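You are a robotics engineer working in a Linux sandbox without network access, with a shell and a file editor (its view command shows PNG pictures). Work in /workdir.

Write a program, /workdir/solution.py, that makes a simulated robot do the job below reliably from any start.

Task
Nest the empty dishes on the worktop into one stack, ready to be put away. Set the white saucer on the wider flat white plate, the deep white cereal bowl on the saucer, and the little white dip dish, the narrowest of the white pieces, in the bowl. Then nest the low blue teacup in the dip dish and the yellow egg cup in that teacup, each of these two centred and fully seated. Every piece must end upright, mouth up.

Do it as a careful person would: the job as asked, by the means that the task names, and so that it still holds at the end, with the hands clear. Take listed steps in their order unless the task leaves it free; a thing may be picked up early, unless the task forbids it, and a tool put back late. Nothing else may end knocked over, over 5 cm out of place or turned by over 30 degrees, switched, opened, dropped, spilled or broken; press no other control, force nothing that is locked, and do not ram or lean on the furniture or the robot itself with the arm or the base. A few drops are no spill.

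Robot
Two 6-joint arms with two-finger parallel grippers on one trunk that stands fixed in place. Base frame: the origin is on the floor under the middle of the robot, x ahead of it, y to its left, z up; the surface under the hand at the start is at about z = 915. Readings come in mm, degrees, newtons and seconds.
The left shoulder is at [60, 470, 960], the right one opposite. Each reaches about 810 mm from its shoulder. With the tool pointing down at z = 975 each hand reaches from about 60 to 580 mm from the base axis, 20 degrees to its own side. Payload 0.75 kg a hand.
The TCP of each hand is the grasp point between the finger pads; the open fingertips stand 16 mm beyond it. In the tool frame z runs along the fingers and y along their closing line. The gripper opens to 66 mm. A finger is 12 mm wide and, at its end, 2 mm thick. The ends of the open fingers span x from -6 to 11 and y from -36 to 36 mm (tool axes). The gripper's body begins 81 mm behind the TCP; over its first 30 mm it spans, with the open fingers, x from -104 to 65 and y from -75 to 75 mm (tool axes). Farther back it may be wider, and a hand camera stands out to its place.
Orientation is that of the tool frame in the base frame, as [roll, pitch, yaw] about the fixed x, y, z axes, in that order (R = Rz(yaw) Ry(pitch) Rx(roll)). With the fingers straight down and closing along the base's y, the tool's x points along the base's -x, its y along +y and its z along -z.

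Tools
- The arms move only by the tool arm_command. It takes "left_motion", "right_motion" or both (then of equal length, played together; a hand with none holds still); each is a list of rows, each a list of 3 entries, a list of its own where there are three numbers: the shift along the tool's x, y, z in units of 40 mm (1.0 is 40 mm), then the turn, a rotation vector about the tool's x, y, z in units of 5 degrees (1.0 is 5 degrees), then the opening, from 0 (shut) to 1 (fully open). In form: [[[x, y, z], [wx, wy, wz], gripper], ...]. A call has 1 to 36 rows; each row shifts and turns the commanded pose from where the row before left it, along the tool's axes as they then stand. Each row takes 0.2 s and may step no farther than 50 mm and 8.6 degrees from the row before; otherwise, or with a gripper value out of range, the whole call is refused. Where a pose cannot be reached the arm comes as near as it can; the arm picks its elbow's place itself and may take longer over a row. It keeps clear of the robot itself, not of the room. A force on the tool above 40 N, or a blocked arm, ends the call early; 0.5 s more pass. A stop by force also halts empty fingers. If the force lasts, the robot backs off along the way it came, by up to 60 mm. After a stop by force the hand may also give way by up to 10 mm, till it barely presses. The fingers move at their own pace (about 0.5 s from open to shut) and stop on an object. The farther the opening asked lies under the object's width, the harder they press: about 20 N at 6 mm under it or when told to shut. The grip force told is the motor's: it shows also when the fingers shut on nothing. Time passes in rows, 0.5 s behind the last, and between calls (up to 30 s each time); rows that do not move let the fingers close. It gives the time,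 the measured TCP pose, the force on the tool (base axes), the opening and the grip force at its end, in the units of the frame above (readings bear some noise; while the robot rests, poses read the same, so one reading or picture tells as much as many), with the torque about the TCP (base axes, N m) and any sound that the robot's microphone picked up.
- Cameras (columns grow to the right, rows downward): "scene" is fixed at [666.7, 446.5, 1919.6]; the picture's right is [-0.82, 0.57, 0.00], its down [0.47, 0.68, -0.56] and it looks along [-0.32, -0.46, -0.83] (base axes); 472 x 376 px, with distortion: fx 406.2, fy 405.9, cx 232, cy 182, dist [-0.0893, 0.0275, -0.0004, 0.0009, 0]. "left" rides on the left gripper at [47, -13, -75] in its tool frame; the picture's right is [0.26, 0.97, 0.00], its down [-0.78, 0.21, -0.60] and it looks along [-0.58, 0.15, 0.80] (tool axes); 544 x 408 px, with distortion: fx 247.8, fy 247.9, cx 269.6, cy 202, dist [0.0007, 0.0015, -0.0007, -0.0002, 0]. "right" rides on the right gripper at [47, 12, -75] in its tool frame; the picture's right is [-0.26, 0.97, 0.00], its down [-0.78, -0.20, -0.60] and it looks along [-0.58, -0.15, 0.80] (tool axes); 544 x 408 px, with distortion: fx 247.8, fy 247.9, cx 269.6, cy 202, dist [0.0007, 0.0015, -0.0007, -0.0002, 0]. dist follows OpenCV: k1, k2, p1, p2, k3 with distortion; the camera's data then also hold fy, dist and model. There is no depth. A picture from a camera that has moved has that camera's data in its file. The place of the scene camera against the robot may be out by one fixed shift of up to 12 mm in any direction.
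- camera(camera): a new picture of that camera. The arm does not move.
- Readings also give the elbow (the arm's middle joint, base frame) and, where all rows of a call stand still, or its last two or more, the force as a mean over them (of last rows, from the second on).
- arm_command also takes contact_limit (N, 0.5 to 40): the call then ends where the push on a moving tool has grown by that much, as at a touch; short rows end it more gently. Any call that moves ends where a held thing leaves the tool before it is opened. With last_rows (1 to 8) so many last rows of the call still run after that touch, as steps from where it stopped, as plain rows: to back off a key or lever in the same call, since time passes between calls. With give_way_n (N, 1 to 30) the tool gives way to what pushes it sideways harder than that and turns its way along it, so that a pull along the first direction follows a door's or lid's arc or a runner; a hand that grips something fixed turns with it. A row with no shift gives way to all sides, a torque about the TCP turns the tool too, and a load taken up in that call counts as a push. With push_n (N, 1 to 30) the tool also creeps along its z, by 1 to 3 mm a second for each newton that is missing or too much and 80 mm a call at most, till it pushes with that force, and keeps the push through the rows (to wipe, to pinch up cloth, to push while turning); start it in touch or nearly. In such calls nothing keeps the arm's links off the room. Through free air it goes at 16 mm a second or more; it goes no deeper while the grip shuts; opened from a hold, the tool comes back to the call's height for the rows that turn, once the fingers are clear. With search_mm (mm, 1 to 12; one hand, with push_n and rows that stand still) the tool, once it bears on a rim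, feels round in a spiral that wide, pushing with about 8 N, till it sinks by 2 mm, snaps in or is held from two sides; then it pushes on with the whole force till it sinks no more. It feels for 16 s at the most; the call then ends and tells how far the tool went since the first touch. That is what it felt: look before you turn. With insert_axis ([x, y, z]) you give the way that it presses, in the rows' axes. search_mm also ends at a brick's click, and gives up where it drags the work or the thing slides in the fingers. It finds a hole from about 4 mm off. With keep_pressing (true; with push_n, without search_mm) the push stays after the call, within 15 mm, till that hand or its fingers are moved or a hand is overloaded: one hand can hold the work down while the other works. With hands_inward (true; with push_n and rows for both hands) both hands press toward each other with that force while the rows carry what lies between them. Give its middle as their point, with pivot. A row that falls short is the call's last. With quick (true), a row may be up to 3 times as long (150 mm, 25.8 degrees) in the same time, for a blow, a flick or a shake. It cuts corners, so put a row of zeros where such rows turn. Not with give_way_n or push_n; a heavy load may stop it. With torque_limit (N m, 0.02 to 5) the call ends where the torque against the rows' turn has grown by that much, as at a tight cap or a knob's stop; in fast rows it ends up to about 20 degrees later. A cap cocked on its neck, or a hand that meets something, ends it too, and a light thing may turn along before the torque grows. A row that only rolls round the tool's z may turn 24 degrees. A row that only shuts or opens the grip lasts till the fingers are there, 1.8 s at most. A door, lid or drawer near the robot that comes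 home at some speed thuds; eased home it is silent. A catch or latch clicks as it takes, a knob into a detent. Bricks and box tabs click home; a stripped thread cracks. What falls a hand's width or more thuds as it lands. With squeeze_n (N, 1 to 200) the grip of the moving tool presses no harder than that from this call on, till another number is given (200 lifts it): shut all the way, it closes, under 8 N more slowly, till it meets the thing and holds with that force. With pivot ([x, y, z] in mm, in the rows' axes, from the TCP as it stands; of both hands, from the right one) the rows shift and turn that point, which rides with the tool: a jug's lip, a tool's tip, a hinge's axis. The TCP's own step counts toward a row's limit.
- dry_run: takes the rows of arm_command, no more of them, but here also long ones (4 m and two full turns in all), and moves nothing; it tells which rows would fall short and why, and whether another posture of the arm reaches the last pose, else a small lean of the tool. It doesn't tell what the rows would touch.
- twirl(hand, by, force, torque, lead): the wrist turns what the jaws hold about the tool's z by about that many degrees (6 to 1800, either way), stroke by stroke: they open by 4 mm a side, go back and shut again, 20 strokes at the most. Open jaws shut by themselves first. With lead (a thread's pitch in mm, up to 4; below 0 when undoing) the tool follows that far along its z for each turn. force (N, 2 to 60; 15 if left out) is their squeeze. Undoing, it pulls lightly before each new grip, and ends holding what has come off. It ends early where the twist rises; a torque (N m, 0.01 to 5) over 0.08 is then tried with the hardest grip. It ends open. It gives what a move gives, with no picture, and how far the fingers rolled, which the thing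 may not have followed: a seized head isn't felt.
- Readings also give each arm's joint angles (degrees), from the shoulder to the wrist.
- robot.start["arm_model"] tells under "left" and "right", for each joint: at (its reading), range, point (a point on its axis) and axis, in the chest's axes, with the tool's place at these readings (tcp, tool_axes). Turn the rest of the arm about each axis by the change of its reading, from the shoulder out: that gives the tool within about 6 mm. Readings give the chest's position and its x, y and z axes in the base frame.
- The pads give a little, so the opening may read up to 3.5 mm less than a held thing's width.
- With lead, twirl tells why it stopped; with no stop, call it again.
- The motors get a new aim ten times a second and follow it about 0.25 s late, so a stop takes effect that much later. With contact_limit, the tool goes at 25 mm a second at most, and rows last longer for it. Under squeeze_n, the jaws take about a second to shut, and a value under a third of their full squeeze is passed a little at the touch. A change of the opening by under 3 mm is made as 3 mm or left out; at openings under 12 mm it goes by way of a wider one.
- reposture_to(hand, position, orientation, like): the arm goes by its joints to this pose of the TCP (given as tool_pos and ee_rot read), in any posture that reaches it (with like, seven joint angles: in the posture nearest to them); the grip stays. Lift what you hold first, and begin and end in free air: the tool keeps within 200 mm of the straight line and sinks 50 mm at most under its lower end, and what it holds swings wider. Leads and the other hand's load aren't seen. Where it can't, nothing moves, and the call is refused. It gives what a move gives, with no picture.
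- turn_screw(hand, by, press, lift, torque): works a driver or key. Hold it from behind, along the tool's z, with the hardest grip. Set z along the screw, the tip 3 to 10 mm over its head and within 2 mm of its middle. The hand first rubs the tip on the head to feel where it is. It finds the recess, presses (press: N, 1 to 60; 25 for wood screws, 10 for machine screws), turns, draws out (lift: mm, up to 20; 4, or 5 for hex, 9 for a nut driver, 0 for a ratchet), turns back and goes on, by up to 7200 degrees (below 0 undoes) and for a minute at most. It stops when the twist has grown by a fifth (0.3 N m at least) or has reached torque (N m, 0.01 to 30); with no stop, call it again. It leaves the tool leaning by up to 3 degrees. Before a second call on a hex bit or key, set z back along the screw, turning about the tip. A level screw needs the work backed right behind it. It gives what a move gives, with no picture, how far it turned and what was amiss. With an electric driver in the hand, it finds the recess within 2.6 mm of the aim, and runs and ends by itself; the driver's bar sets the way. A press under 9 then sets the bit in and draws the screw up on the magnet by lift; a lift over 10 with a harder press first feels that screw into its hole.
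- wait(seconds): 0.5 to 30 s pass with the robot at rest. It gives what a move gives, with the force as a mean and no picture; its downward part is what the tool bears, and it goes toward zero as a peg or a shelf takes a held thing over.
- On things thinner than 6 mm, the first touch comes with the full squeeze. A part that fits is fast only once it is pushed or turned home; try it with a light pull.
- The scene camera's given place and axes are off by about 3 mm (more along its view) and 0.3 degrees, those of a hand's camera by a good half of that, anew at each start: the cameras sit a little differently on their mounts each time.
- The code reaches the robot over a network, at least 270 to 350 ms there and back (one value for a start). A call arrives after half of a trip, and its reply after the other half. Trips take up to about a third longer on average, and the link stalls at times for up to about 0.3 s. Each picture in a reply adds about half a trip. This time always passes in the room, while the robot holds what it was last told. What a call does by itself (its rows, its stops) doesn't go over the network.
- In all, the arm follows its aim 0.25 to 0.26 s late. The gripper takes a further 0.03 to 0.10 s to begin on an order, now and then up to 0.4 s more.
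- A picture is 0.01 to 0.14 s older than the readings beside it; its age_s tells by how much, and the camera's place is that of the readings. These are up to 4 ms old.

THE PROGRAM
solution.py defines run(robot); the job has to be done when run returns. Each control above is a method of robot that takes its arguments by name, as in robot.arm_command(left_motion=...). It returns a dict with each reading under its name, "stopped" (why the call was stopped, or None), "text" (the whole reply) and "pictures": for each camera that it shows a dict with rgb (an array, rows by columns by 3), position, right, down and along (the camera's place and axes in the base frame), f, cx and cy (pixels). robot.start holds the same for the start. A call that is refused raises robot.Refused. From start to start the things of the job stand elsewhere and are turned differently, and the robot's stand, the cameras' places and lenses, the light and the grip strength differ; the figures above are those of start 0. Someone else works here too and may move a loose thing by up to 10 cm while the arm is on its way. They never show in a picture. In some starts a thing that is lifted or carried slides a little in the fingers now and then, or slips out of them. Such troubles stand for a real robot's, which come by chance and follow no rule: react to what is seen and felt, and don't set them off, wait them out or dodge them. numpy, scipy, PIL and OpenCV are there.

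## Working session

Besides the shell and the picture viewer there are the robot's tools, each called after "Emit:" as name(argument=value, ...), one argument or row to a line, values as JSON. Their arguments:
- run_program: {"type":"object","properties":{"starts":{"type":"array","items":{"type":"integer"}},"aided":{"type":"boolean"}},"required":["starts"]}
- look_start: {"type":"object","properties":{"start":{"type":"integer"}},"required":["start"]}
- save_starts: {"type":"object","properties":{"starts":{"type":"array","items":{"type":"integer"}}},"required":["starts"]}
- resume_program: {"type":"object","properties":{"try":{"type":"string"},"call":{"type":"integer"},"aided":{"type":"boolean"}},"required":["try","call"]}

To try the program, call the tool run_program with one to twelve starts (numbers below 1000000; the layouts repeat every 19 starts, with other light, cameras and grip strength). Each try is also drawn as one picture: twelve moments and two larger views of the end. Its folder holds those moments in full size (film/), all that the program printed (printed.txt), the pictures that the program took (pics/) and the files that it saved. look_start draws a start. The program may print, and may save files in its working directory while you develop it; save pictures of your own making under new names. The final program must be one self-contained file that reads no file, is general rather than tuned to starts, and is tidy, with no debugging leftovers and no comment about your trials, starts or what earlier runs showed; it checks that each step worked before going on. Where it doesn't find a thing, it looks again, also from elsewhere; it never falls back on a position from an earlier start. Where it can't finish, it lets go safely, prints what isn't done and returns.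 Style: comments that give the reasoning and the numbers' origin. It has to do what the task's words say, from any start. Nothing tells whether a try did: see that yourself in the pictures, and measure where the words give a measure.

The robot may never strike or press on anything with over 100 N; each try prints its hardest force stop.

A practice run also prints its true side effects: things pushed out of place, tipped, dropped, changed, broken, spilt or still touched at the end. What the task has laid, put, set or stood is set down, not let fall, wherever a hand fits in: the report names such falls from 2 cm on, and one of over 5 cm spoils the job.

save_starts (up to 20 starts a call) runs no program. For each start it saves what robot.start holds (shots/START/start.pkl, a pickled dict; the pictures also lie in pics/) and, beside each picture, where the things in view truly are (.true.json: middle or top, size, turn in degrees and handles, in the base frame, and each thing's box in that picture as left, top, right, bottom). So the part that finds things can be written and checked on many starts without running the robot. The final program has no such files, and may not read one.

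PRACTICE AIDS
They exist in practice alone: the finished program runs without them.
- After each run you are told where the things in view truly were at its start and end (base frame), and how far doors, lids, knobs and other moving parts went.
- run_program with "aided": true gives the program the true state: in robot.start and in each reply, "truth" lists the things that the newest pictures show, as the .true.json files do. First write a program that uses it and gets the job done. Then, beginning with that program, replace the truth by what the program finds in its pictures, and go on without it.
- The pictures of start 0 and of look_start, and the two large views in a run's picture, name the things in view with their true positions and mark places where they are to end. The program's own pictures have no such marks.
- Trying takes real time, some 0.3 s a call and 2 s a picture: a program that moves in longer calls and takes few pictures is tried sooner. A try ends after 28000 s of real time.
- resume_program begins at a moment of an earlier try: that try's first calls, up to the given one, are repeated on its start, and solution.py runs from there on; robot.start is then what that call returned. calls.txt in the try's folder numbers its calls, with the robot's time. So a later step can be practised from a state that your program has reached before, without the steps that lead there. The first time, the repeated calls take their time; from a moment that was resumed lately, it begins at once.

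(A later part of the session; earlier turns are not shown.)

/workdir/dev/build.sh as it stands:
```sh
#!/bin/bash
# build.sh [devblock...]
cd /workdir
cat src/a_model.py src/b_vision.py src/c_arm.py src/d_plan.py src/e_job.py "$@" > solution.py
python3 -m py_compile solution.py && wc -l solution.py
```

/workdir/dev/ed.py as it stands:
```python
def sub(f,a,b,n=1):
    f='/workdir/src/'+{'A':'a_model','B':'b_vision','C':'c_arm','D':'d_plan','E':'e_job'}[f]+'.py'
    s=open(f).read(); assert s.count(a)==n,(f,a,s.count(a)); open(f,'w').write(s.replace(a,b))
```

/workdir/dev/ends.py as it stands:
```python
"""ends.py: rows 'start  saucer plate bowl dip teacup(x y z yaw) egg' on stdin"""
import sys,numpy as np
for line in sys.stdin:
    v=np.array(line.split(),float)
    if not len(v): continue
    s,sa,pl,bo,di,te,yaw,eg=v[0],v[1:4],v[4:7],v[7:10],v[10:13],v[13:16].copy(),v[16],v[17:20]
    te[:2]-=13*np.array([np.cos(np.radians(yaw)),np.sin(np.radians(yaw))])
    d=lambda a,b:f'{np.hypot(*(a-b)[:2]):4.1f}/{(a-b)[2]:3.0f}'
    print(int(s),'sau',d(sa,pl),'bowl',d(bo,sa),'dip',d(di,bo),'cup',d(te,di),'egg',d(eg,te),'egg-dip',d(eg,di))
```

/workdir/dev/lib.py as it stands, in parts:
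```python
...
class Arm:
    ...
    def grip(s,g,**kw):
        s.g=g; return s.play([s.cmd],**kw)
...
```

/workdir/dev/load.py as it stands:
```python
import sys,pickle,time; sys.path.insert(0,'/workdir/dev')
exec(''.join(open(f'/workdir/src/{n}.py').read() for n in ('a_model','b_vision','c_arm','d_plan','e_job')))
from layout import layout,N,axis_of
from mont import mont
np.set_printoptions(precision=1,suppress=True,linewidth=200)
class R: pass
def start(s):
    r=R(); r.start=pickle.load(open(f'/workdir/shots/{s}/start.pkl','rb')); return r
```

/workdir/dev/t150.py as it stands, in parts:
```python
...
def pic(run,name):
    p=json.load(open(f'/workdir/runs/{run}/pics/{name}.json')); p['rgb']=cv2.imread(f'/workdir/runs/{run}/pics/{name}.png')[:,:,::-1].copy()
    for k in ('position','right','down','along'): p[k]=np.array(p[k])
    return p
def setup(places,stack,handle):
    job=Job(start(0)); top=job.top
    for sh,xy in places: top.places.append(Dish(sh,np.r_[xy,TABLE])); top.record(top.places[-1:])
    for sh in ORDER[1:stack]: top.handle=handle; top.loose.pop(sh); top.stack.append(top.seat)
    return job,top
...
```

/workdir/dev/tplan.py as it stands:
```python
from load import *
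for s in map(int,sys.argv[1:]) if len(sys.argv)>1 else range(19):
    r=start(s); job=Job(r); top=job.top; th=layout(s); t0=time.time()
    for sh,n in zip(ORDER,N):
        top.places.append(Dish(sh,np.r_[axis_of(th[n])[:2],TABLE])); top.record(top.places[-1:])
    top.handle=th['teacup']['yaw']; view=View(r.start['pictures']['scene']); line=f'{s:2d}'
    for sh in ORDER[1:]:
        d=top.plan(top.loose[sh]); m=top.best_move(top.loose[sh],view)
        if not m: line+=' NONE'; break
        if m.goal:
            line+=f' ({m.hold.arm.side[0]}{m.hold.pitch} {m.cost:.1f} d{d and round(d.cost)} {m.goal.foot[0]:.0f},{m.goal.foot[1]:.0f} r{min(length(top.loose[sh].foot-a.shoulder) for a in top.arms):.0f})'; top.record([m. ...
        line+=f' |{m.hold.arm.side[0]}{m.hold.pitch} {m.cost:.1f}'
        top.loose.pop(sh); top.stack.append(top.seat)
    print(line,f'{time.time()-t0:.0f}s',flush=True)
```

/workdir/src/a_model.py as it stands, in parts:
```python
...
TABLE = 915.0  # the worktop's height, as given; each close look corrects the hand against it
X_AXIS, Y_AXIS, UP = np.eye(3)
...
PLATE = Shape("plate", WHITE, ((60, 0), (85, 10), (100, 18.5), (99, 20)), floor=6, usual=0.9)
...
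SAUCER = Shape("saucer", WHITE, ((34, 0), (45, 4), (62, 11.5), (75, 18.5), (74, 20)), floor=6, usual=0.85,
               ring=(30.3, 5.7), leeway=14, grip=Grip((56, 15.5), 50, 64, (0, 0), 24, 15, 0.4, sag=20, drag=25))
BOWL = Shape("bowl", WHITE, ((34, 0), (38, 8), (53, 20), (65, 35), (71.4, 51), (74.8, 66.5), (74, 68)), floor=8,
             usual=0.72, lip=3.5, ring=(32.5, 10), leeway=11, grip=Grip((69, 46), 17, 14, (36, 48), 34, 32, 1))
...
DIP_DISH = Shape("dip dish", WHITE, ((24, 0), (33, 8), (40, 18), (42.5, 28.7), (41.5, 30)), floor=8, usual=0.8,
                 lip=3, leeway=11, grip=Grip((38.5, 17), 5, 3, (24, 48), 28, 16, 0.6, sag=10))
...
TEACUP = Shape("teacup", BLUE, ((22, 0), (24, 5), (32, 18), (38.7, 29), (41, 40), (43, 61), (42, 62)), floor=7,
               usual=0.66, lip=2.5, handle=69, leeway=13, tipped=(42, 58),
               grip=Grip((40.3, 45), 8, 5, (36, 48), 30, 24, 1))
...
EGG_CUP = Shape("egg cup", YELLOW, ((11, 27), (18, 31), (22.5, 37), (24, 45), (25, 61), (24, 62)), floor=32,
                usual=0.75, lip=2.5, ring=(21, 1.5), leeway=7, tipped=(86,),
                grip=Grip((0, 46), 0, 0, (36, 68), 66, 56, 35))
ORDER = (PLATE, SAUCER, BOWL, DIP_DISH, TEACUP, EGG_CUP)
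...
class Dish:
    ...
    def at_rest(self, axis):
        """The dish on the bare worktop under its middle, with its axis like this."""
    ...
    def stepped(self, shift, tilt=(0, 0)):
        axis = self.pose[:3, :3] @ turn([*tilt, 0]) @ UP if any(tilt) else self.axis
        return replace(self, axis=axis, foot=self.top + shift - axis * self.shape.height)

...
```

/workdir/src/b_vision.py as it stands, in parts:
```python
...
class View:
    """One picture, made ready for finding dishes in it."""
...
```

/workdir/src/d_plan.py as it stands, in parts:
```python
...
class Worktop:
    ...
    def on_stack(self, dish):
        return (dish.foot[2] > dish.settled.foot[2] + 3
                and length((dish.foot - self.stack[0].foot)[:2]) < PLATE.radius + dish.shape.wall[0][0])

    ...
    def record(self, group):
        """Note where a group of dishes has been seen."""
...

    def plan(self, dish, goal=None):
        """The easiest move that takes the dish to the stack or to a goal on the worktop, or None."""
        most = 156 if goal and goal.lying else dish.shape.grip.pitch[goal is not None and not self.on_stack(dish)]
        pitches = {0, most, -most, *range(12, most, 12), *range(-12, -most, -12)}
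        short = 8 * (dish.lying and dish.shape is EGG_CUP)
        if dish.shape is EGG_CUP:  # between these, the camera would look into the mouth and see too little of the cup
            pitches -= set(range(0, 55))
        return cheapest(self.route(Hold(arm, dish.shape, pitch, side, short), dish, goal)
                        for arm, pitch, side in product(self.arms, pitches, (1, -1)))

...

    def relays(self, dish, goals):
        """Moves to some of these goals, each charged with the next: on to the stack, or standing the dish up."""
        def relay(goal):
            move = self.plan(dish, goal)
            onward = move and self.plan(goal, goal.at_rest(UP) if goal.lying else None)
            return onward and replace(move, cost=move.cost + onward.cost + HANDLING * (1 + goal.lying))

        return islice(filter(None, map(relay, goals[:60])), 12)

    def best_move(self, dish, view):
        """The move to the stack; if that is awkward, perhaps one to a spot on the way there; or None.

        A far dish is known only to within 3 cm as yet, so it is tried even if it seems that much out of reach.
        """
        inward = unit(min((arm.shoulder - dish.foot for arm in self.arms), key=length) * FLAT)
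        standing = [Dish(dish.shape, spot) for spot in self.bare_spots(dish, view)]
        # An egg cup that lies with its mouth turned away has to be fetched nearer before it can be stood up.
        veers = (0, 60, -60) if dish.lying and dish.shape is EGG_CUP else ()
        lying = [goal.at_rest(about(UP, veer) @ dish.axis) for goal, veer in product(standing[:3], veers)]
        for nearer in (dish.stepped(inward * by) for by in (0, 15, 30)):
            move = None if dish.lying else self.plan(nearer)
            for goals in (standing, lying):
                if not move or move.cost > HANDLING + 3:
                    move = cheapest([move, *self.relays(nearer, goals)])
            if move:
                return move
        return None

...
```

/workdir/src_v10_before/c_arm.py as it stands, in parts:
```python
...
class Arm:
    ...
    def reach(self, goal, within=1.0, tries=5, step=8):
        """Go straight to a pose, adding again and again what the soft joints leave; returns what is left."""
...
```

```bash
cd /workdir/dev && cp -r ../src ../src_v10 && cat > e38.py <<'EOF'
from ed import sub
sub('D','''    def plan(self, dish, goal=None):
        """The easiest move that takes the dish to the stack or to a goal on the worktop, or None."""
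        most = 156 if goal and goal.lying else dish.shape.grip.pitch[goal is not None and not self.on_stack(dish)]
''','''    def plan(self, dish, goal=None, more=0):
        """The easiest move to the stack or to a goal on the worktop, with this much more pitch allowed; or None."""
        in_stack = goal is None or self.on_stack(dish)
        most = 156 if goal and goal.lying else dish.shape.grip.pitch[not in_stack] + more * in_stack
''')
sub('D','''    def relays(self, dish, goals):
''','''    def relays(self, dish, goals, more):
''')
sub('D','''            move = self.plan(dish, goal)
            onward = move and self.plan(goal, goal.at_rest(UP) if goal.lying else None)
''','''            move = self.plan(dish, goal, more)
            onward = move and self.plan(goal, goal.at_rest(UP) if goal.lying else None, more)
''')
sub('D','''map(relay, goals[:60])), 12)''','''map(relay, goals[:60] + goals[60::3])), 12)''')
sub('D','''        A far dish is known only to within 3 cm as yet, so it is tried even if it seems that much out of reach.
''','''        A far dish is known only to within 3 cm as yet, so it is tried even if it seems that much out of reach.
        As a last resort the fingers may brush the stack: each 6 degrees more of pitch give 2 cm more reach.
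''')
sub('D','''        for nearer in (dish.stepped(inward * by) for by in (0, 15, 30)):
            move = None if dish.lying else self.plan(nearer)
''','''        for more, by in product((0,) if dish.lying else (0, 6, 12), (0, 15, 30)):
            nearer = dish.stepped(inward * by)
            move = None if dish.lying else self.plan(nearer, more=more)
''')
sub('D','''*self.relays(nearer, goals)])''','''*self.relays(nearer, goals, more)])''')
EOF
python3 e38.py && cat > t175d.py <<'EOF'
import os
os.environ['OMP_NUM_THREADS']=os.environ['OPENBLAS_NUM_THREADS']='1'
from t150 import *
view=View(pic('039_start175','133_scene'))
for xy in eval(sys.argv[1]):
    job,top=setup([(PLATE,xy),(SAUCER,(402,337)),(BOWL,(402,-330)),(DIP_DISH,(674,-253)),(TEACUP,(589,292)),(EGG_CUP,(702,-94))],3,63)
    top.places.append(Dish(PLATE,np.array([452,30,TABLE])))
    line=str(xy); t0=time.time()
    for sh in ORDER[3:]:
        for leg in range(4):
            m=top.best_move(top.loose[sh],view)
            line+=' NONE' if not m else f' {sh.name[:3]}:{m.hold.arm.side[0]}{m.hold.pitch}/{m.cost:.0f}'+(f'->{m.goal.foot[:2]}' if m.goal else '')
            if not m or not m.goal: break
            top.record([m.goal]); top.places.append(m.goal)
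        if not m: break
        top.loose.pop(sh); top.stack.append(top.seat)
    print(line,f'{time.time()-t0:.0f}s',flush=True)
EOF
(timeout 280 python3 t175d.py "[(460,38),(500,0)]" & timeout 280 python3 t175d.py "[(468,55),(480,70)]"; wait)
```

```text
(460, 38) dip:r-30/5 tea:l-36/2 egg:r-68/21->[ 420. -220.] egg:r-36/4 45s
(500, 0) dip:r-30/5 tea:l-36/4 egg:r-68/21->[ 470. -320.] egg:r-36/4 41s
(468, 55) dip:r-36/5 tea:l-36/2 egg:r-68/22->[395. -95.] egg:l-36/4 101s
(480, 70) dip:r-36/14->[395. -95.] dip:l-36/11->[395. 255.] dip:l-24/1 tea:l-36/2 egg:r-68/21->[395. -70.] egg:l-36/3 84s
```

```bash
cd /workdir/dev && python3 - <<'EOF'
from ed import sub
sub('D','''        return islice(filter(None, map(relay, goals[:60] + goals[60::3])), 12)''','''        sample = goals[:60] + goals[60::3]  # the unlikelier ones are thinned out, as each plan takes a while
        return islice(filter(None, map(relay, sample)), 12)''')
EOF
./build.sh; cd ..; awk 'length>120' solution.py; diff dev/final_038.py solution.py; cp solution.py dev/final_040.py; cd dev; timeout 60 python3 tplan.py 0 7 17
```

```text
1681 solution.py
1135,1137c1135,1138
<     def plan(self, dish, goal=None):
<         """The easiest move that takes the dish to the stack or to a goal on the worktop, or None."""
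<         most = 156 if goal and goal.lying else dish.shape.grip.pitch[goal is not None and not self.on_stack(dish)]
---
>     def plan(self, dish, goal=None, more=0):
>         """The easiest move to the stack or to a goal on the worktop, with this much more pitch allowed; or None."""
>         in_stack = goal is None or self.on_stack(dish)
>         most = 156 if goal and goal.lying else dish.shape.grip.pitch[not in_stack] + more * in_stack
1159c1160
<     def relays(self, dish, goals):
---
>     def relays(self, dish, goals, more):
1162,1163c1163,1164
<             move = self.plan(dish, goal)
<             onward = move and self.plan(goal, goal.at_rest(UP) if goal.lying else None)
---
>             move = self.plan(dish, goal, more)
>             onward = move and self.plan(goal, goal.at_rest(UP) if goal.lying else None, more)
1166c1167,1168
<         return islice(filter(None, map(relay, goals[:60])), 12)
---
>         sample = goals[:60] + goals[60::3]  # the unlikelier ones are thinned out, as each plan takes a while
>         return islice(filter(None, map(relay, sample)), 12)
1171a1174
>         As a last resort the fingers may brush the stack: each 6 degrees more of pitch give 2 cm more reach.
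1178,1179c1181,1183
<         for nearer in (dish.stepped(inward * by) for by in (0, 15, 30)):
<             move = None if dish.lying else self.plan(nearer)
---
>         for more, by in product((0,) if dish.lying else (0, 6, 12), (0, 15, 30)):
>             nearer = dish.stepped(inward * by)
>             move = None if dish.lying else self.plan(nearer, more=more)
1182c1186
<                     move = cheapest([move, *self.relays(nearer, goals)])
---
>                     move = cheapest([move, *self.relays(nearer, goals, more)])
 0 |l0 2.5 |r0 0.3 |r-12 0.6 |l-36 4.2 |r-36 2.5 1s
 7 |l0 1.6 |r0 0.3 |r-12 0.9 |l-36 4.3 (r-48 12.6 dNone 445,-270 r693) |r-24 0.8 4s
17 |l0 2.2 |r-36 3.7 (r-36 10.6 dNone 345,-45 r626) |l-24 1.0 |l-24 1.2 (r-68 17.8 dNone 320,55 r735) |l-24 1.2 17s
```

Emit:
run_program(
  starts=[175,180,181,182,183,184,185,186,187,188,189,190],
)

```text
start 175: the program ran to its end; ended at 650 s after 286 calls; force stops 0; side effects: none; picture: runs/041_start175/film.png
truly, at the start (base frame, mm): saucer middle [402.0, 337.0, 925.0], turned -142.0 degrees; side plate middle [449.0, 23.0, 925.0], turned -158.0 degrees; cereal bowl middle [402.0, -330.0, 949.0], turned -113.0 degrees; dip dish middle [669.0, -256.0, 930.0], turned -94.0 degrees; teacup middle [590.0, 300.0, 946.0], turned 63.0 degrees; egg cup middle [695.0, -107.0, 946.0], turned 121.0 degrees
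truly, at the end (base frame, mm): saucer middle [448.0, 20.0, 931.0], turned -159.0 degrees; side plate middle [449.0, 23.0, 925.0], turned -158.0 degrees; cereal bowl middle [450.0, 15.0, 961.0], turned -118.0 degrees; dip dish middle [451.0, 20.0, 950.0], turned -107.0 degrees; teacup middle [459.0, 24.0, 977.0], turned 33.0 degrees; egg cup middle [447.0, 17.0, 983.0], turned 102.0 degrees
truly, parts that move: kettle switch turns from 0 (shut) to 14 (open) degrees: 0 at the start, 0 to 0 on the way, 0 at the end; kettle lid turns from 0 (shut) to 82 (open) degrees: -0 at the start, -0 to -0 on the way, -0 at the end; spray bottle trigger turns from 0 (shut) to 20 (open) degrees: -0 at the start, -0 to -0 on the way, -0 at the end; top drawer slides from 0 (shut) to 575 (open) mm: 0 at the start, 0 to 0 on the way, 0 at the end
Setback: the saucer is not where it was
All six dishes are nested.

start 180: the program ran to its end; ended at 698 s after 294 calls; force stops 0; side effects: none; picture: runs/041_start180/film.png
truly, at the start (base frame, mm): saucer middle [326.0, 157.0, 925.0], turned -6.0 degrees; side plate middle [480.0, -180.0, 925.0], turned -90.0 degrees; cereal bowl middle [400.0, -392.0, 949.0], turned 15.0 degrees; dip dish middle [604.0, -377.0, 930.0], turned -13.0 degrees; teacup middle [560.0, 16.0, 946.0], turned 142.0 degrees; egg cup middle [771.0, -242.0, 946.0], turned 21.0 degrees; dish brush middle [580.0, 480.0, 935.0], turned 88.0 degrees
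truly, at the end (base frame, mm): saucer middle [481.0, -178.0, 931.0], turned 21.0 degrees; side plate middle [480.0, -180.0, 925.0], turned -90.0 degrees; cereal bowl middle [483.0, -177.0, 961.0], turned 20.0 degrees; dip dish middle [479.0, -176.0, 950.0], turned -7.0 degrees; teacup middle [473.0, -171.0, 976.0], turned 145.0 degrees; egg cup middle [483.0, -178.0, 983.0], turned 40.0 degrees; dish brush middle [580.0, 480.0, 935.0], turned 88.0 degrees
truly, parts that move: kettle switch turns from 0 (shut) to 14 (open) degrees: 0 at the start, 0 to 0 on the way, 0 at the end; kettle lid turns from 0 (shut) to 82 (open) degrees: -0 at the start, -0 to -0 on the way, -0 at the end; spray bottle trigger turns from 0 (shut) to 20 (open) degrees: -0 at the start, -0 to -0 on the way, -0 at the end; top drawer slides from 0 (shut) to 575 (open) mm: 0 at the start, 0 to 0 on the way, 0 at the end
Setback: the saucer is not where it was
All six dishes are nested.

start 181: the program ran to its end; ended at 497 s after 211 calls; force stops 0; side effects: none; picture: runs/041_start181/film.png
truly, at the start (base frame, mm): saucer middle [297.0, 235.0, 925.0], turned 43.0 degrees; side plate middle [358.0, -91.0, 925.0], turned 73.0 degrees; cereal bowl middle [339.0, -372.0, 949.0], turned 79.0 degrees; dip dish middle [524.0, -287.0, 930.0], turned 139.0 degrees; teacup middle [472.0, 153.0, 946.0], turned -99.0 degrees; egg cup middle [652.0, -301.0, 946.0], turned 163.0 degrees; dish brush middle [530.0, 530.0, 935.0], turned 88.0 degrees
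truly, at the end (base frame, mm): saucer middle [360.0, -91.0, 931.0], turned 33.0 degrees; side plate middle [359.0, -91.0, 925.0], turned 74.0 degrees; cereal bowl middle [364.0, -93.0, 961.0], turned 84.0 degrees; dip dish middle [362.0, -89.0, 950.0], turned 139.0 degrees; teacup middle [354.0, -93.0, 977.0], turned -142.0 degrees; egg cup middle [365.0, -85.0, 983.0], turned -178.0 degrees
truly, parts that move: kettle switch turns from 0 (shut) to 14 (open) degrees: 0 at the start, 0 to 0 on the way, 0 at the end; kettle lid turns from 0 (shut) to 82 (open) degrees: -0 at the start, -0 to -0 on the way, -0 at the end; top drawer slides from 0 (shut) to 575 (open) mm: 0 at the start, 0 to 0 on the way, 0 at the end; second drawer slides from 0 (shut) to 575 (open) mm: 0 at the start, 0 to 0 on the way, 0 at the end; left base cupboard door turns from 0 (shut) to 108 (open) degrees: 0 at the start, 0 to 0 on the way, 0 at the end; spray bottle trigger turns from 0 (shut) to 20 (open) degrees: -0 at the start, -0 to -0 on the way, -0 at the end
All six dishes are nested.

start 182: the program ran to its end; ended at 590 s after 243 calls; force stops 0; side effects: none; picture: runs/041_start182/film.png
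truly, at the start (base frame, mm): saucer middle [321.0, 223.0, 925.0], turned 4.0 degrees; side plate middle [420.0, -58.0, 925.0], turned -1.0 degrees; cereal bowl middle [324.0, -408.0, 949.0], turned -158.0 degrees; dip dish middle [576.0, -309.0, 930.0], turned 103.0 degrees; teacup middle [494.0, 276.0, 946.0], turned -158.0 degrees; egg cup middle [614.0, -157.0, 946.0], turned 26.0 degrees
truly, at the end (base frame, mm): saucer middle [423.0, -58.0, 931.0], turned 5.0 degrees; side plate middle [422.0, -59.0, 925.0], turned -3.0 degrees; cereal bowl middle [424.0, -55.0, 961.0], turned -141.0 degrees; dip dish middle [422.0, -50.0, 950.0], turned 150.0 degrees; teacup middle [416.0, -45.0, 977.0], turned 143.0 degrees; egg cup middle [425.0, -53.0, 983.0], turned 47.0 degrees
truly, parts that move: kettle switch turns from 0 (shut) to 14 (open) degrees: 0 at the start, 0 to 0 on the way, 0 at the end; kettle lid turns from 0 (shut) to 82 (open) degrees: -0 at the start, -0 to -0 on the way, -0 at the end; spray bottle trigger turns from 0 (shut) to 20 (open) degrees: -0 at the start, -0 to -0 on the way, -0 at the end
Setback: the teacup is not where it was
All six dishes are nested.

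start 183: the program ran to its end; ended at 726 s after 320 calls; force stops 0; side effects: none; picture: runs/041_start183/film.png
truly, at the start (base frame, mm): saucer middle [530.0, 224.0, 925.0], turned 39.0 degrees; side plate middle [530.0, -130.0, 925.0], turned -90.0 degrees; cereal bowl middle [401.0, -328.0, 949.0], turned 95.0 degrees; dip dish middle [654.0, -334.0, 930.0], turned -174.0 degrees; teacup middle [604.0, 45.0, 946.0], turned -16.0 degrees; egg cup middle [730.0, -209.0, 946.0], turned -62.0 degrees; dish brush middle [630.0, 530.0, 935.0], turned 88.0 degrees
truly, at the end (base frame, mm): saucer middle [519.0, -119.0, 931.0], turned -11.0 degrees; side plate middle [522.0, -122.0, 925.0], turned -91.0 degrees; cereal bowl middle [523.0, -120.0, 961.0], turned 110.0 degrees; dip dish middle [524.0, -116.0, 950.0], turned -129.0 degrees; teacup middle [532.0, -115.0, 977.0], turned 13.0 degrees; egg cup middle [520.0, -118.0, 983.0], turned -74.0 degrees
truly, parts that move: kettle switch turns from 0 (shut) to 14 (open) degrees: 0 at the start, 0 to 0 on the way, 0 at the end; kettle lid turns from 0 (shut) to 82 (open) degrees: -0 at the start, -0 to -0 on the way, -0 at the end; spray bottle trigger turns from 0 (shut) to 20 (open) degrees: -0 at the start, -0 to -0 on the way, -0 at the end
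Setback: stopped in row 9 (right hand): the held thing left the tool; the commanded pose is now the measured one
Setback: the egg cup is not where it was
All six dishes are nested.

start 184: the program ran to its end; ended at 490 s after 218 calls; force stops 0; side effects: none; picture: runs/041_start184/film.png
truly, at the start (base frame, mm): saucer middle [273.0, 283.0, 925.0], turned -94.0 degrees; side plate middle [352.0, 55.0, 925.0], turned -2.0 degrees; cereal bowl middle [346.0, -208.0, 949.0], turned -76.0 degrees; dip dish middle [547.0, -148.0, 930.0], turned 48.0 degrees; teacup middle [497.0, 262.0, 946.0], turned 172.0 degrees; egg cup middle [537.0, 47.0, 946.0], turned 107.0 degrees; blue dish cloth middle [566.0, -586.0, 919.0], its own corners [[584.0, -589.0, 917.0], [485.0, -655.0, 919.0], [631.0, -643.0, 916.0], [623.0, -498.0, 918.0]], 73% lying open
truly, at the end (base frame, mm): saucer middle [356.0, 59.0, 931.0], turned -91.0 degrees; side plate middle [353.0, 57.0, 925.0], turned 0.0 degrees; cereal bowl middle [358.0, 59.0, 961.0], turned -55.0 degrees; dip dish middle [358.0, 57.0, 950.0], turned 67.0 degrees; teacup middle [351.0, 59.0, 977.0], turned 161.0 degrees; egg cup middle [362.0, 55.0, 983.0], turned 87.0 degrees; blue dish cloth middle [566.0, -586.0, 919.0], its own corners [[584.0, -589.0, 917.0], [485.0, -655.0, 919.0], [631.0, -643.0, 916.0], [623.0, -498.0, 918.0]], 73% lying open
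truly, parts that move: kettle switch turns from 0 (shut) to 14 (open) degrees: 0 at the start, 0 to 0 on the way, 0 at the end; kettle lid turns from 0 (shut) to 82 (open) degrees: -0 at the start, -0 to -0 on the way, -0 at the end; spray bottle trigger turns from 0 (shut) to 20 (open) degrees: -0 at the start, -0 to -0 on the way, -0 at the end; left base cupboard door turns from 0 (shut) to 108 (open) degrees: 0 at the start, 0 to 0 on the way, 0 at the end
All six dishes are nested.

start 185: the program ran to its end; ended at 591 s after 268 calls; force stops 0; side effects: none; picture: runs/041_start185/film.png
truly, at the start (base frame, mm): saucer middle [358.0, 306.0, 925.0], turned -107.0 degrees; side plate middle [379.0, -50.0, 925.0], turned -8.0 degrees; cereal bowl middle [365.0, -399.0, 949.0], turned 88.0 degrees; dip dish middle [546.0, -321.0, 930.0], turned 106.0 degrees; teacup middle [539.0, 185.0, 946.0], turned 44.0 degrees; egg cup middle [685.0, -157.0, 946.0], turned -179.0 degrees; dish brush middle [580.0, 580.0, 935.0], turned 88.0 degrees
truly, at the end (base frame, mm): saucer middle [381.0, -52.0, 931.0], turned -135.0 degrees; side plate middle [379.0, -50.0, 925.0], turned -8.0 degrees; cereal bowl middle [381.0, -52.0, 961.0], turned 119.0 degrees; dip dish middle [383.0, -48.0, 950.0], turned 128.0 degrees; teacup middle [391.0, -49.0, 976.0], turned 0.0 degrees; egg cup middle [378.0, -50.0, 983.0], turned 179.0 degrees; dish brush middle [580.0, 580.0, 935.0], turned 88.0 degrees
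truly, parts that move: kettle lid turns from 0 (shut) to 82 (open) degrees: -0 at the start, -0 to -0 on the way, -0 at the end; kettle switch turns from 0 (shut) to 14 (open) degrees: 0 at the start, 0 to 0 on the way, 0 at the end; spray bottle trigger turns from 0 (shut) to 20 (open) degrees: -0 at the start, -0 to -0 on the way, -0 at the end; top drawer slides from 0 (shut) to 575 (open) mm: 0 at the start, 0 to 0 on the way, 0 at the end; second drawer slides from 0 (shut) to 575 (open) mm: 0 at the start, 0 to 0 on the way, 0 at the end
Setback: the dip dish is not where it was
All six dishes are nested.

start 186: the program ran to its end; ended at 608 s after 249 calls; force stops 0; side effects: none; picture: runs/041_start186/film.png
truly, at the start (base frame, mm): saucer middle [327.0, 396.0, 925.0], turned 73.0 degrees; side plate middle [365.0, 49.0, 925.0], turned -92.0 degrees; cereal bowl middle [358.0, -320.0, 949.0], turned -21.0 degrees; dip dish middle [556.0, -112.0, 930.0], turned -49.0 degrees; teacup middle [519.0, 296.0, 946.0], turned 62.0 degrees; egg cup middle [672.0, -54.0, 946.0], turned -119.0 degrees
truly, at the end (base frame, mm): saucer middle [367.0, 48.0, 931.0], turned 53.0 degrees; side plate middle [365.0, 49.0, 925.0], turned -92.0 degrees; cereal bowl middle [368.0, 55.0, 961.0], turned 20.0 degrees; dip dish middle [368.0, 60.0, 950.0], turned -29.0 degrees; teacup middle [373.0, 65.0, 976.0], turned 46.0 degrees; egg cup middle [364.0, 56.0, 983.0], turned -129.0 degrees; blue dish cloth middle [566.0, -636.0, 919.0], its own corners [[584.0, -639.0, 917.0], [485.0, -705.0, 919.0], [631.0, -693.0, 916.0], [623.0, -548.0, 918.0]], 73% lying open
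truly, parts that move: kettle switch turns from 0 (shut) to 14 (open) degrees: 0 at the start, 0 to 0 on the way, 0 at the end; spray bottle trigger turns from 0 (shut) to 20 (open) degrees: -0 at the start, -0 to -0 on the way, -0 at the end; top drawer slides from 0 (shut) to 575 (open) mm: 0 at the start, 0 to 0 on the way, 0 at the end; second drawer slides from 0 (shut) to 575 (open) mm: 0 at the start, 0 to 0 on the way, 0 at the end; left base cupboard door turns from 0 (shut) to 108 (open) degrees: 0 at the start, 0 to 0 on the way, 0 at the end; kettle lid turns from 0 (shut) to 82 (open) degrees: -0 at the start, -0 to -0 on the way, -0 at the end
All six dishes are nested.

start 187: the program ran to its end; ended at 623 s after 261 calls; force stops 0; side effects: none; picture: runs/041_start187/film.png
truly, at the start (base frame, mm): saucer middle [396.0, 325.0, 925.0], turned 95.0 degrees; side plate middle [378.0, 28.0, 925.0], turned 94.0 degrees; cereal bowl middle [349.0, -231.0, 949.0], turned 70.0 degrees; dip dish middle [546.0, -284.0, 930.0], turned 152.0 degrees; teacup middle [589.0, 198.0, 946.0], turned 93.0 degrees; egg cup middle [720.0, -155.0, 946.0], turned -142.0 degrees; dish brush middle [580.0, 680.0, 935.0], turned 88.0 degrees
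truly, at the end (base frame, mm): saucer middle [381.0, 29.0, 931.0], turned 57.0 degrees; side plate middle [380.0, 29.0, 925.0], turned 96.0 degrees; cereal bowl middle [381.0, 27.0, 961.0], turned 75.0 degrees; dip dish middle [379.0, 31.0, 950.0], turned -155.0 degrees; teacup middle [381.0, 39.0, 976.0], turned 76.0 degrees; egg cup middle [378.0, 26.0, 982.0], turned -152.0 degrees
truly, parts that move: kettle switch turns from 0 (shut) to 14 (open) degrees: 0 at the start, 0 to 0 on the way, 0 at the end; kettle lid turns from 0 (shut) to 82 (open) degrees: -0 at the start, -0 to -0 on the way, -0 at the end; spray bottle trigger turns from 0 (shut) to 20 (open) degrees: -0 at the start, -0 to -0 on the way, -0 at the end; top drawer slides from 0 (shut) to 575 (open) mm: 0 at the start, 0 to 0 on the way, 0 at the end; second drawer slides from 0 (shut) to 575 (open) mm: 0 at the start, 0 to 0 on the way, 0 at the end; left base cupboard door turns from 0 (shut) to 108 (open) degrees: 0 at the start, 0 to 0 on the way, 0 at the end
All six dishes are nested.

start 188: the program ran to its end; ended at 695 s after 291 calls; force stops 0; side effects: none; picture: runs/041_start188/film.png
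truly, at the start (base frame, mm): saucer middle [345.0, 342.0, 925.0], turned 4.0 degrees; side plate middle [463.0, 114.0, 925.0], turned -88.0 degrees; cereal bowl middle [368.0, -183.0, 949.0], turned -118.0 degrees; dip dish middle [549.0, -81.0, 930.0], turned 148.0 degrees; teacup middle [535.0, 297.0, 946.0], turned 106.0 degrees; egg cup middle [670.0, -63.0, 946.0], turned 165.0 degrees; blue dish cloth middle [616.0, -536.0, 919.0], its own corners [[634.0, -539.0, 917.0], [535.0, -605.0, 919.0], [681.0, -593.0, 916.0], [673.0, -448.0, 918.0]], 73% lying open
truly, at the end (base frame, mm): saucer middle [459.0, 111.0, 931.0], turned -27.0 degrees; side plate middle [461.0, 112.0, 925.0], turned -90.0 degrees; cereal bowl middle [460.0, 110.0, 961.0], turned -118.0 degrees; dip dish middle [460.0, 105.0, 950.0], turned 137.0 degrees; teacup middle [459.0, 114.0, 977.0], turned 95.0 degrees; egg cup middle [461.0, 101.0, 983.0], turned 166.0 degrees; blue dish cloth middle [616.0, -536.0, 919.0], its own corners [[634.0, -539.0, 917.0], [535.0, -605.0, 919.0], [681.0, -593.0, 916.0], [673.0, -448.0, 918.0]], 73% lying open
truly, parts that move: kettle switch turns from 0 (shut) to 14 (open) degrees: 0 at the start, 0 to 0 on the way, 0 at the end; kettle lid turns from 0 (shut) to 82 (open) degrees: -0 at the start, -0 to -0 on the way, -0 at the end; spray bottle trigger turns from 0 (shut) to 20 (open) degrees: -0 at the start, -0 to -0 on the way, -0 at the end; left base cupboard door turns from 0 (shut) to 108 (open) degrees: 0 at the start, 0 to 0 on the way, 0 at the end
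All six dishes are nested.

start 189: the program ran to its end; ended at 580 s after 238 calls; force stops 0; side effects: none; picture: runs/041_start189/film.png
truly, at the start (base frame, mm): saucer middle [287.0, 715.0, 925.0], turned 153.0 degrees; side plate middle [373.0, 362.0, 925.0], turned -107.0 degrees; cereal bowl middle [306.0, 68.0, 949.0], turned -52.0 degrees; dip dish middle [531.0, 85.0, 930.0], turned 100.0 degrees; teacup middle [521.0, 648.0, 946.0], turned 36.0 degrees; egg cup middle [634.0, 278.0, 946.0], turned 130.0 degrees; ice cube tray middle [540.0, -520.0, 931.0], turned -88.0 degrees; blue dish cloth middle [566.0, -286.0, 919.0], its own corners [[584.0, -289.0, 917.0], [485.0, -355.0, 919.0], [631.0, -343.0, 916.0], [623.0, -198.0, 918.0]], 73% lying open; teaspoon middle [655.0, -530.0, 922.0], turned -80.0 degrees
truly, at the end (base frame, mm): saucer middle [377.0, 365.0, 931.0], turned 116.0 degrees; side plate middle [374.0, 364.0, 925.0], turned -104.0 degrees; cereal bowl middle [383.0, 367.0, 961.0], turned -40.0 degrees; dip dish middle [387.0, 370.0, 950.0], turned 122.0 degrees; teacup middle [395.0, 370.0, 977.0], turned 5.0 degrees; egg cup middle [383.0, 370.0, 983.0], turned 130.0 degrees; ice cube tray middle [540.0, -520.0, 931.0], turned -88.0 degrees; blue dish cloth middle [566.0, -286.0, 919.0], its own corners [[584.0, -289.0, 917.0], [485.0, -355.0, 919.0], [631.0, -343.0, 916.0], [623.0, -198.0, 918.0]], 73% lying open
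truly, parts that move: kettle switch turns from 0 (shut) to 14 (open) degrees: 0 at the start, 0 to 0 on the way, 0 at the end; kettle lid turns from 0 (shut) to 82 (open) degrees: -0 at the start, -0 to -0 on the way, -0 at the end; spray bottle trigger turns from 0 (shut) to 20 (open) degrees: -0 at the start, -0 to -0 on the way, -0 at the end; top drawer slides from 0 (shut) to 575 (open) mm: 0 at the start, 0 to 0 on the way, 0 at the end; left base cupboard door turns from 0 (shut) to 108 (open) degrees: 0 at the start, 0 to 0 on the way, 0 at the end; second drawer slides from 0 (shut) to 575 (open) mm: 0 at the start, 0 to 0 on the way, 0 at the end
All six dishes are nested.

start 190: the program ran to its end; ended at 555 s after 247 calls; force stops 0; side effects: none; picture: runs/041_start190/film.png
truly, at the start (base frame, mm): saucer middle [435.0, 256.0, 925.0], turned 111.0 degrees; side plate middle [312.0, -138.0, 925.0], turned 7.0 degrees; cereal bowl middle [364.0, -496.0, 949.0], turned -12.0 degrees; dip dish middle [497.0, -333.0, 930.0], turned 86.0 degrees; teacup middle [485.0, 70.0, 946.0], turned -159.0 degrees; egg cup middle [666.0, -251.0, 946.0], turned -85.0 degrees; dish brush middle [530.0, 530.0, 935.0], turned 88.0 degrees
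truly, at the end (base frame, mm): saucer middle [310.0, -140.0, 931.0], turned 69.0 degrees; side plate middle [312.0, -138.0, 925.0], turned 7.0 degrees; cereal bowl middle [311.0, -140.0, 961.0], turned 31.0 degrees; dip dish middle [309.0, -135.0, 950.0], turned 98.0 degrees; teacup middle [304.0, -141.0, 976.0], turned -133.0 degrees; egg cup middle [313.0, -132.0, 982.0], turned -68.0 degrees; dish brush middle [530.0, 530.0, 935.0], turned 88.0 degrees
truly, parts that move: kettle switch turns from 0 (shut) to 14 (open) degrees: 0 at the start, 0 to 0 on the way, 0 at the end; kettle lid turns from 0 (shut) to 82 (open) degrees: -0 at the start, -0 to -0 on the way, -0 at the end; spray bottle trigger turns from 0 (shut) to 20 (open) degrees: -0 at the start, -0 to -0 on the way, -0 at the end
Setback: stopped in row 20 (left hand): the held thing left the tool; the commanded pose is now the measured one
All six dishes are nested.
```

```bash
cd /workdir/dev && python3 ends.py <<'EOF'
175 448 20 931 449 23 925 450 15 961 451 20 950 459 24 977 33 447 17 983
180 481 -178 931 480 -180 925 483 -177 961 479 -176 950 473 -171 976 145 483 -178 983
181 360 -91 931 359 -91 925 364 -93 961 362 -89 950 354 -93 977 -142 365 -85 983
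182 423 -58 931 422 -59 925 424 -55 961 422 -50 950 416 -45 977 143 425 -53 983
183 519 -119 931 522 -122 925 523 -120 961 524 -116 950 532 -115 977 13 520 -118 983
184 356 59 931 353 57 925 358 59 961 358 57 950 351 59 977 161 362 55 983
185 381 -52 931 379 -50 925 381 -52 961 383 -48 950 391 -49 976 0 378 -50 983
186 367 48 931 365 49 925 368 55 961 368 60 950 373 65 976 46 364 56 983
187 381 29 931 380 29 925 381 27 961 379 31 950 381 39 976 76 378 26 982
188 459 111 931 461 112 925 460 110 961 460 105 950 459 114 977 95 461 101 983
189 377 365 931 374 364 925 383 367 961 387 370 950 395 370 977 5 383 370 983
190 310 -140 931 312 -138 925 311 -140 961 309 -135 950 304 -141 976 -133 313 -132 982
EOF
cd ..; cmp solution.py runs/041_start190/solution.py && echo "same file as tried"; grep -nE "open\(|imwrite|pickle|np\.(save|load)|truth|sleep" solution.py
```

```text
175 sau  3.2/  6 bowl  5.4/ 30 dip  5.1/-11 cup  4.2/ 27 egg  1.1/  6 egg-dip  5.0/ 33
180 sau  2.2/  6 bowl  2.2/ 30 dip  4.1/-11 cup  5.3/ 26 egg  0.8/  7 egg-dip  4.5/ 33
181 sau  1.0/  6 bowl  4.5/ 30 dip  4.5/-11 cup  4.6/ 27 egg  0.8/  6 egg-dip  5.0/ 33
182 sau  1.4/  6 bowl  3.2/ 30 dip  5.4/-11 cup  5.2/ 27 egg  1.4/  6 egg-dip  4.2/ 33
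183 sau  4.2/  6 bowl  4.1/ 30 dip  4.1/-11 cup  5.0/ 27 egg  0.7/  6 egg-dip  4.5/ 33
184 sau  3.6/  6 bowl  2.0/ 30 dip  2.0/-11 cup  5.7/ 27 egg  1.3/  6 egg-dip  4.5/ 33
185 sau  2.8/  6 bowl  0.0/ 30 dip  4.5/-11 cup  5.1/ 26 egg  1.0/  7 egg-dip  5.4/ 33
186 sau  2.2/  6 bowl  7.1/ 30 dip  5.0/-11 cup  5.9/ 26 egg  0.4/  7 egg-dip  5.7/ 33
187 sau  1.0/  6 bowl  2.0/ 30 dip  4.5/-11 cup  4.8/ 26 egg  0.4/  6 egg-dip  5.1/ 32
188 sau  2.2/  6 bowl  1.4/ 30 dip  5.0/-11 cup  4.0/ 27 egg  0.9/  6 egg-dip  4.1/ 33
189 sau  3.2/  6 bowl  6.3/ 30 dip  5.0/-11 cup  5.1/ 27 egg  1.5/  6 egg-dip  4.0/ 33
190 sau  2.8/  6 bowl  1.0/ 30 dip  5.4/-11 cup  5.2/ 26 egg  0.5/  6 egg-dip  5.0/ 32
same file as tried
```

View /workdir/runs/041_start183/film.png

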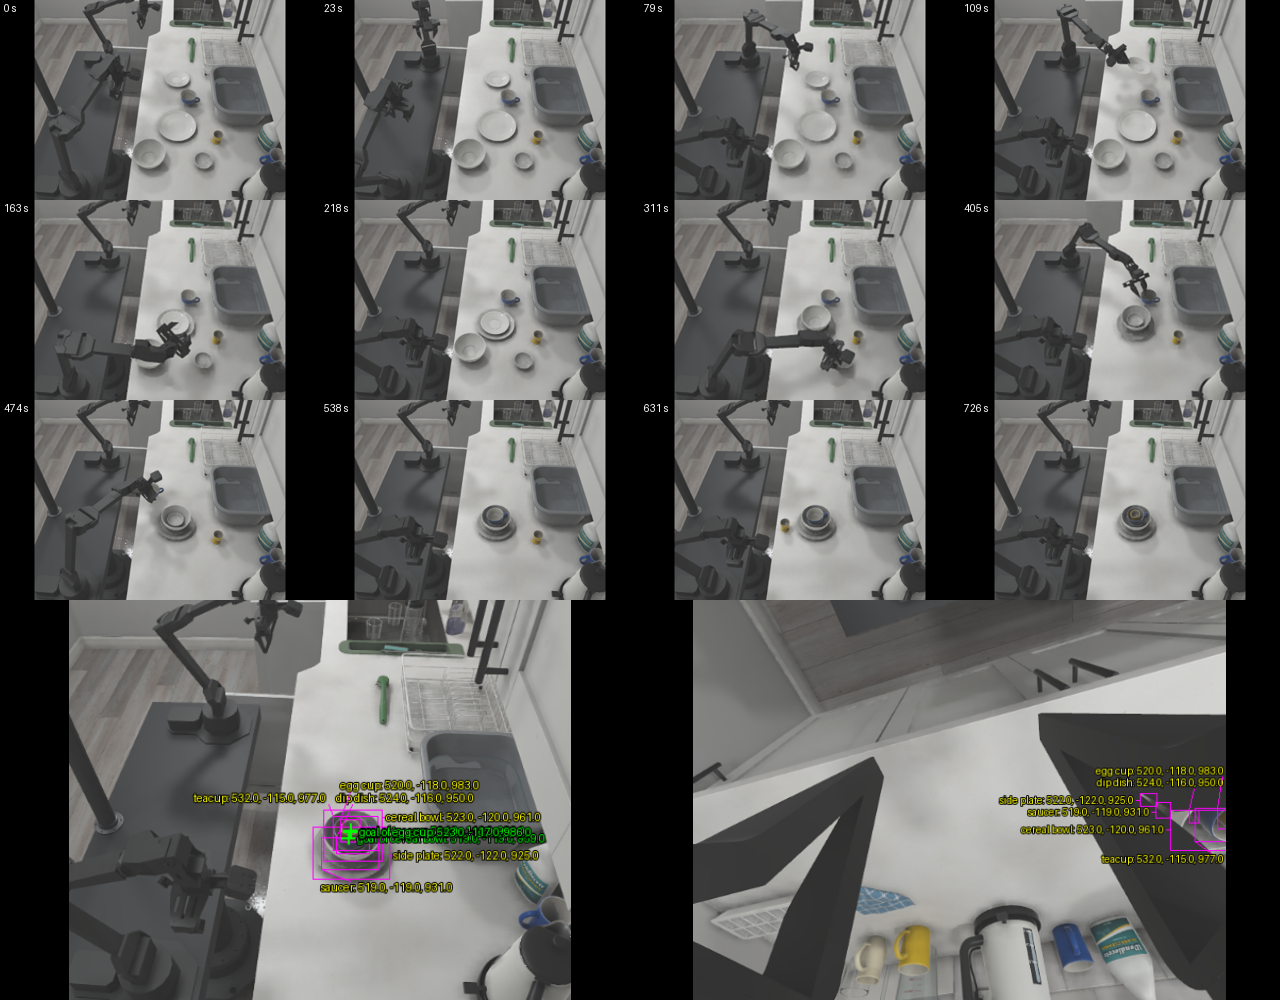

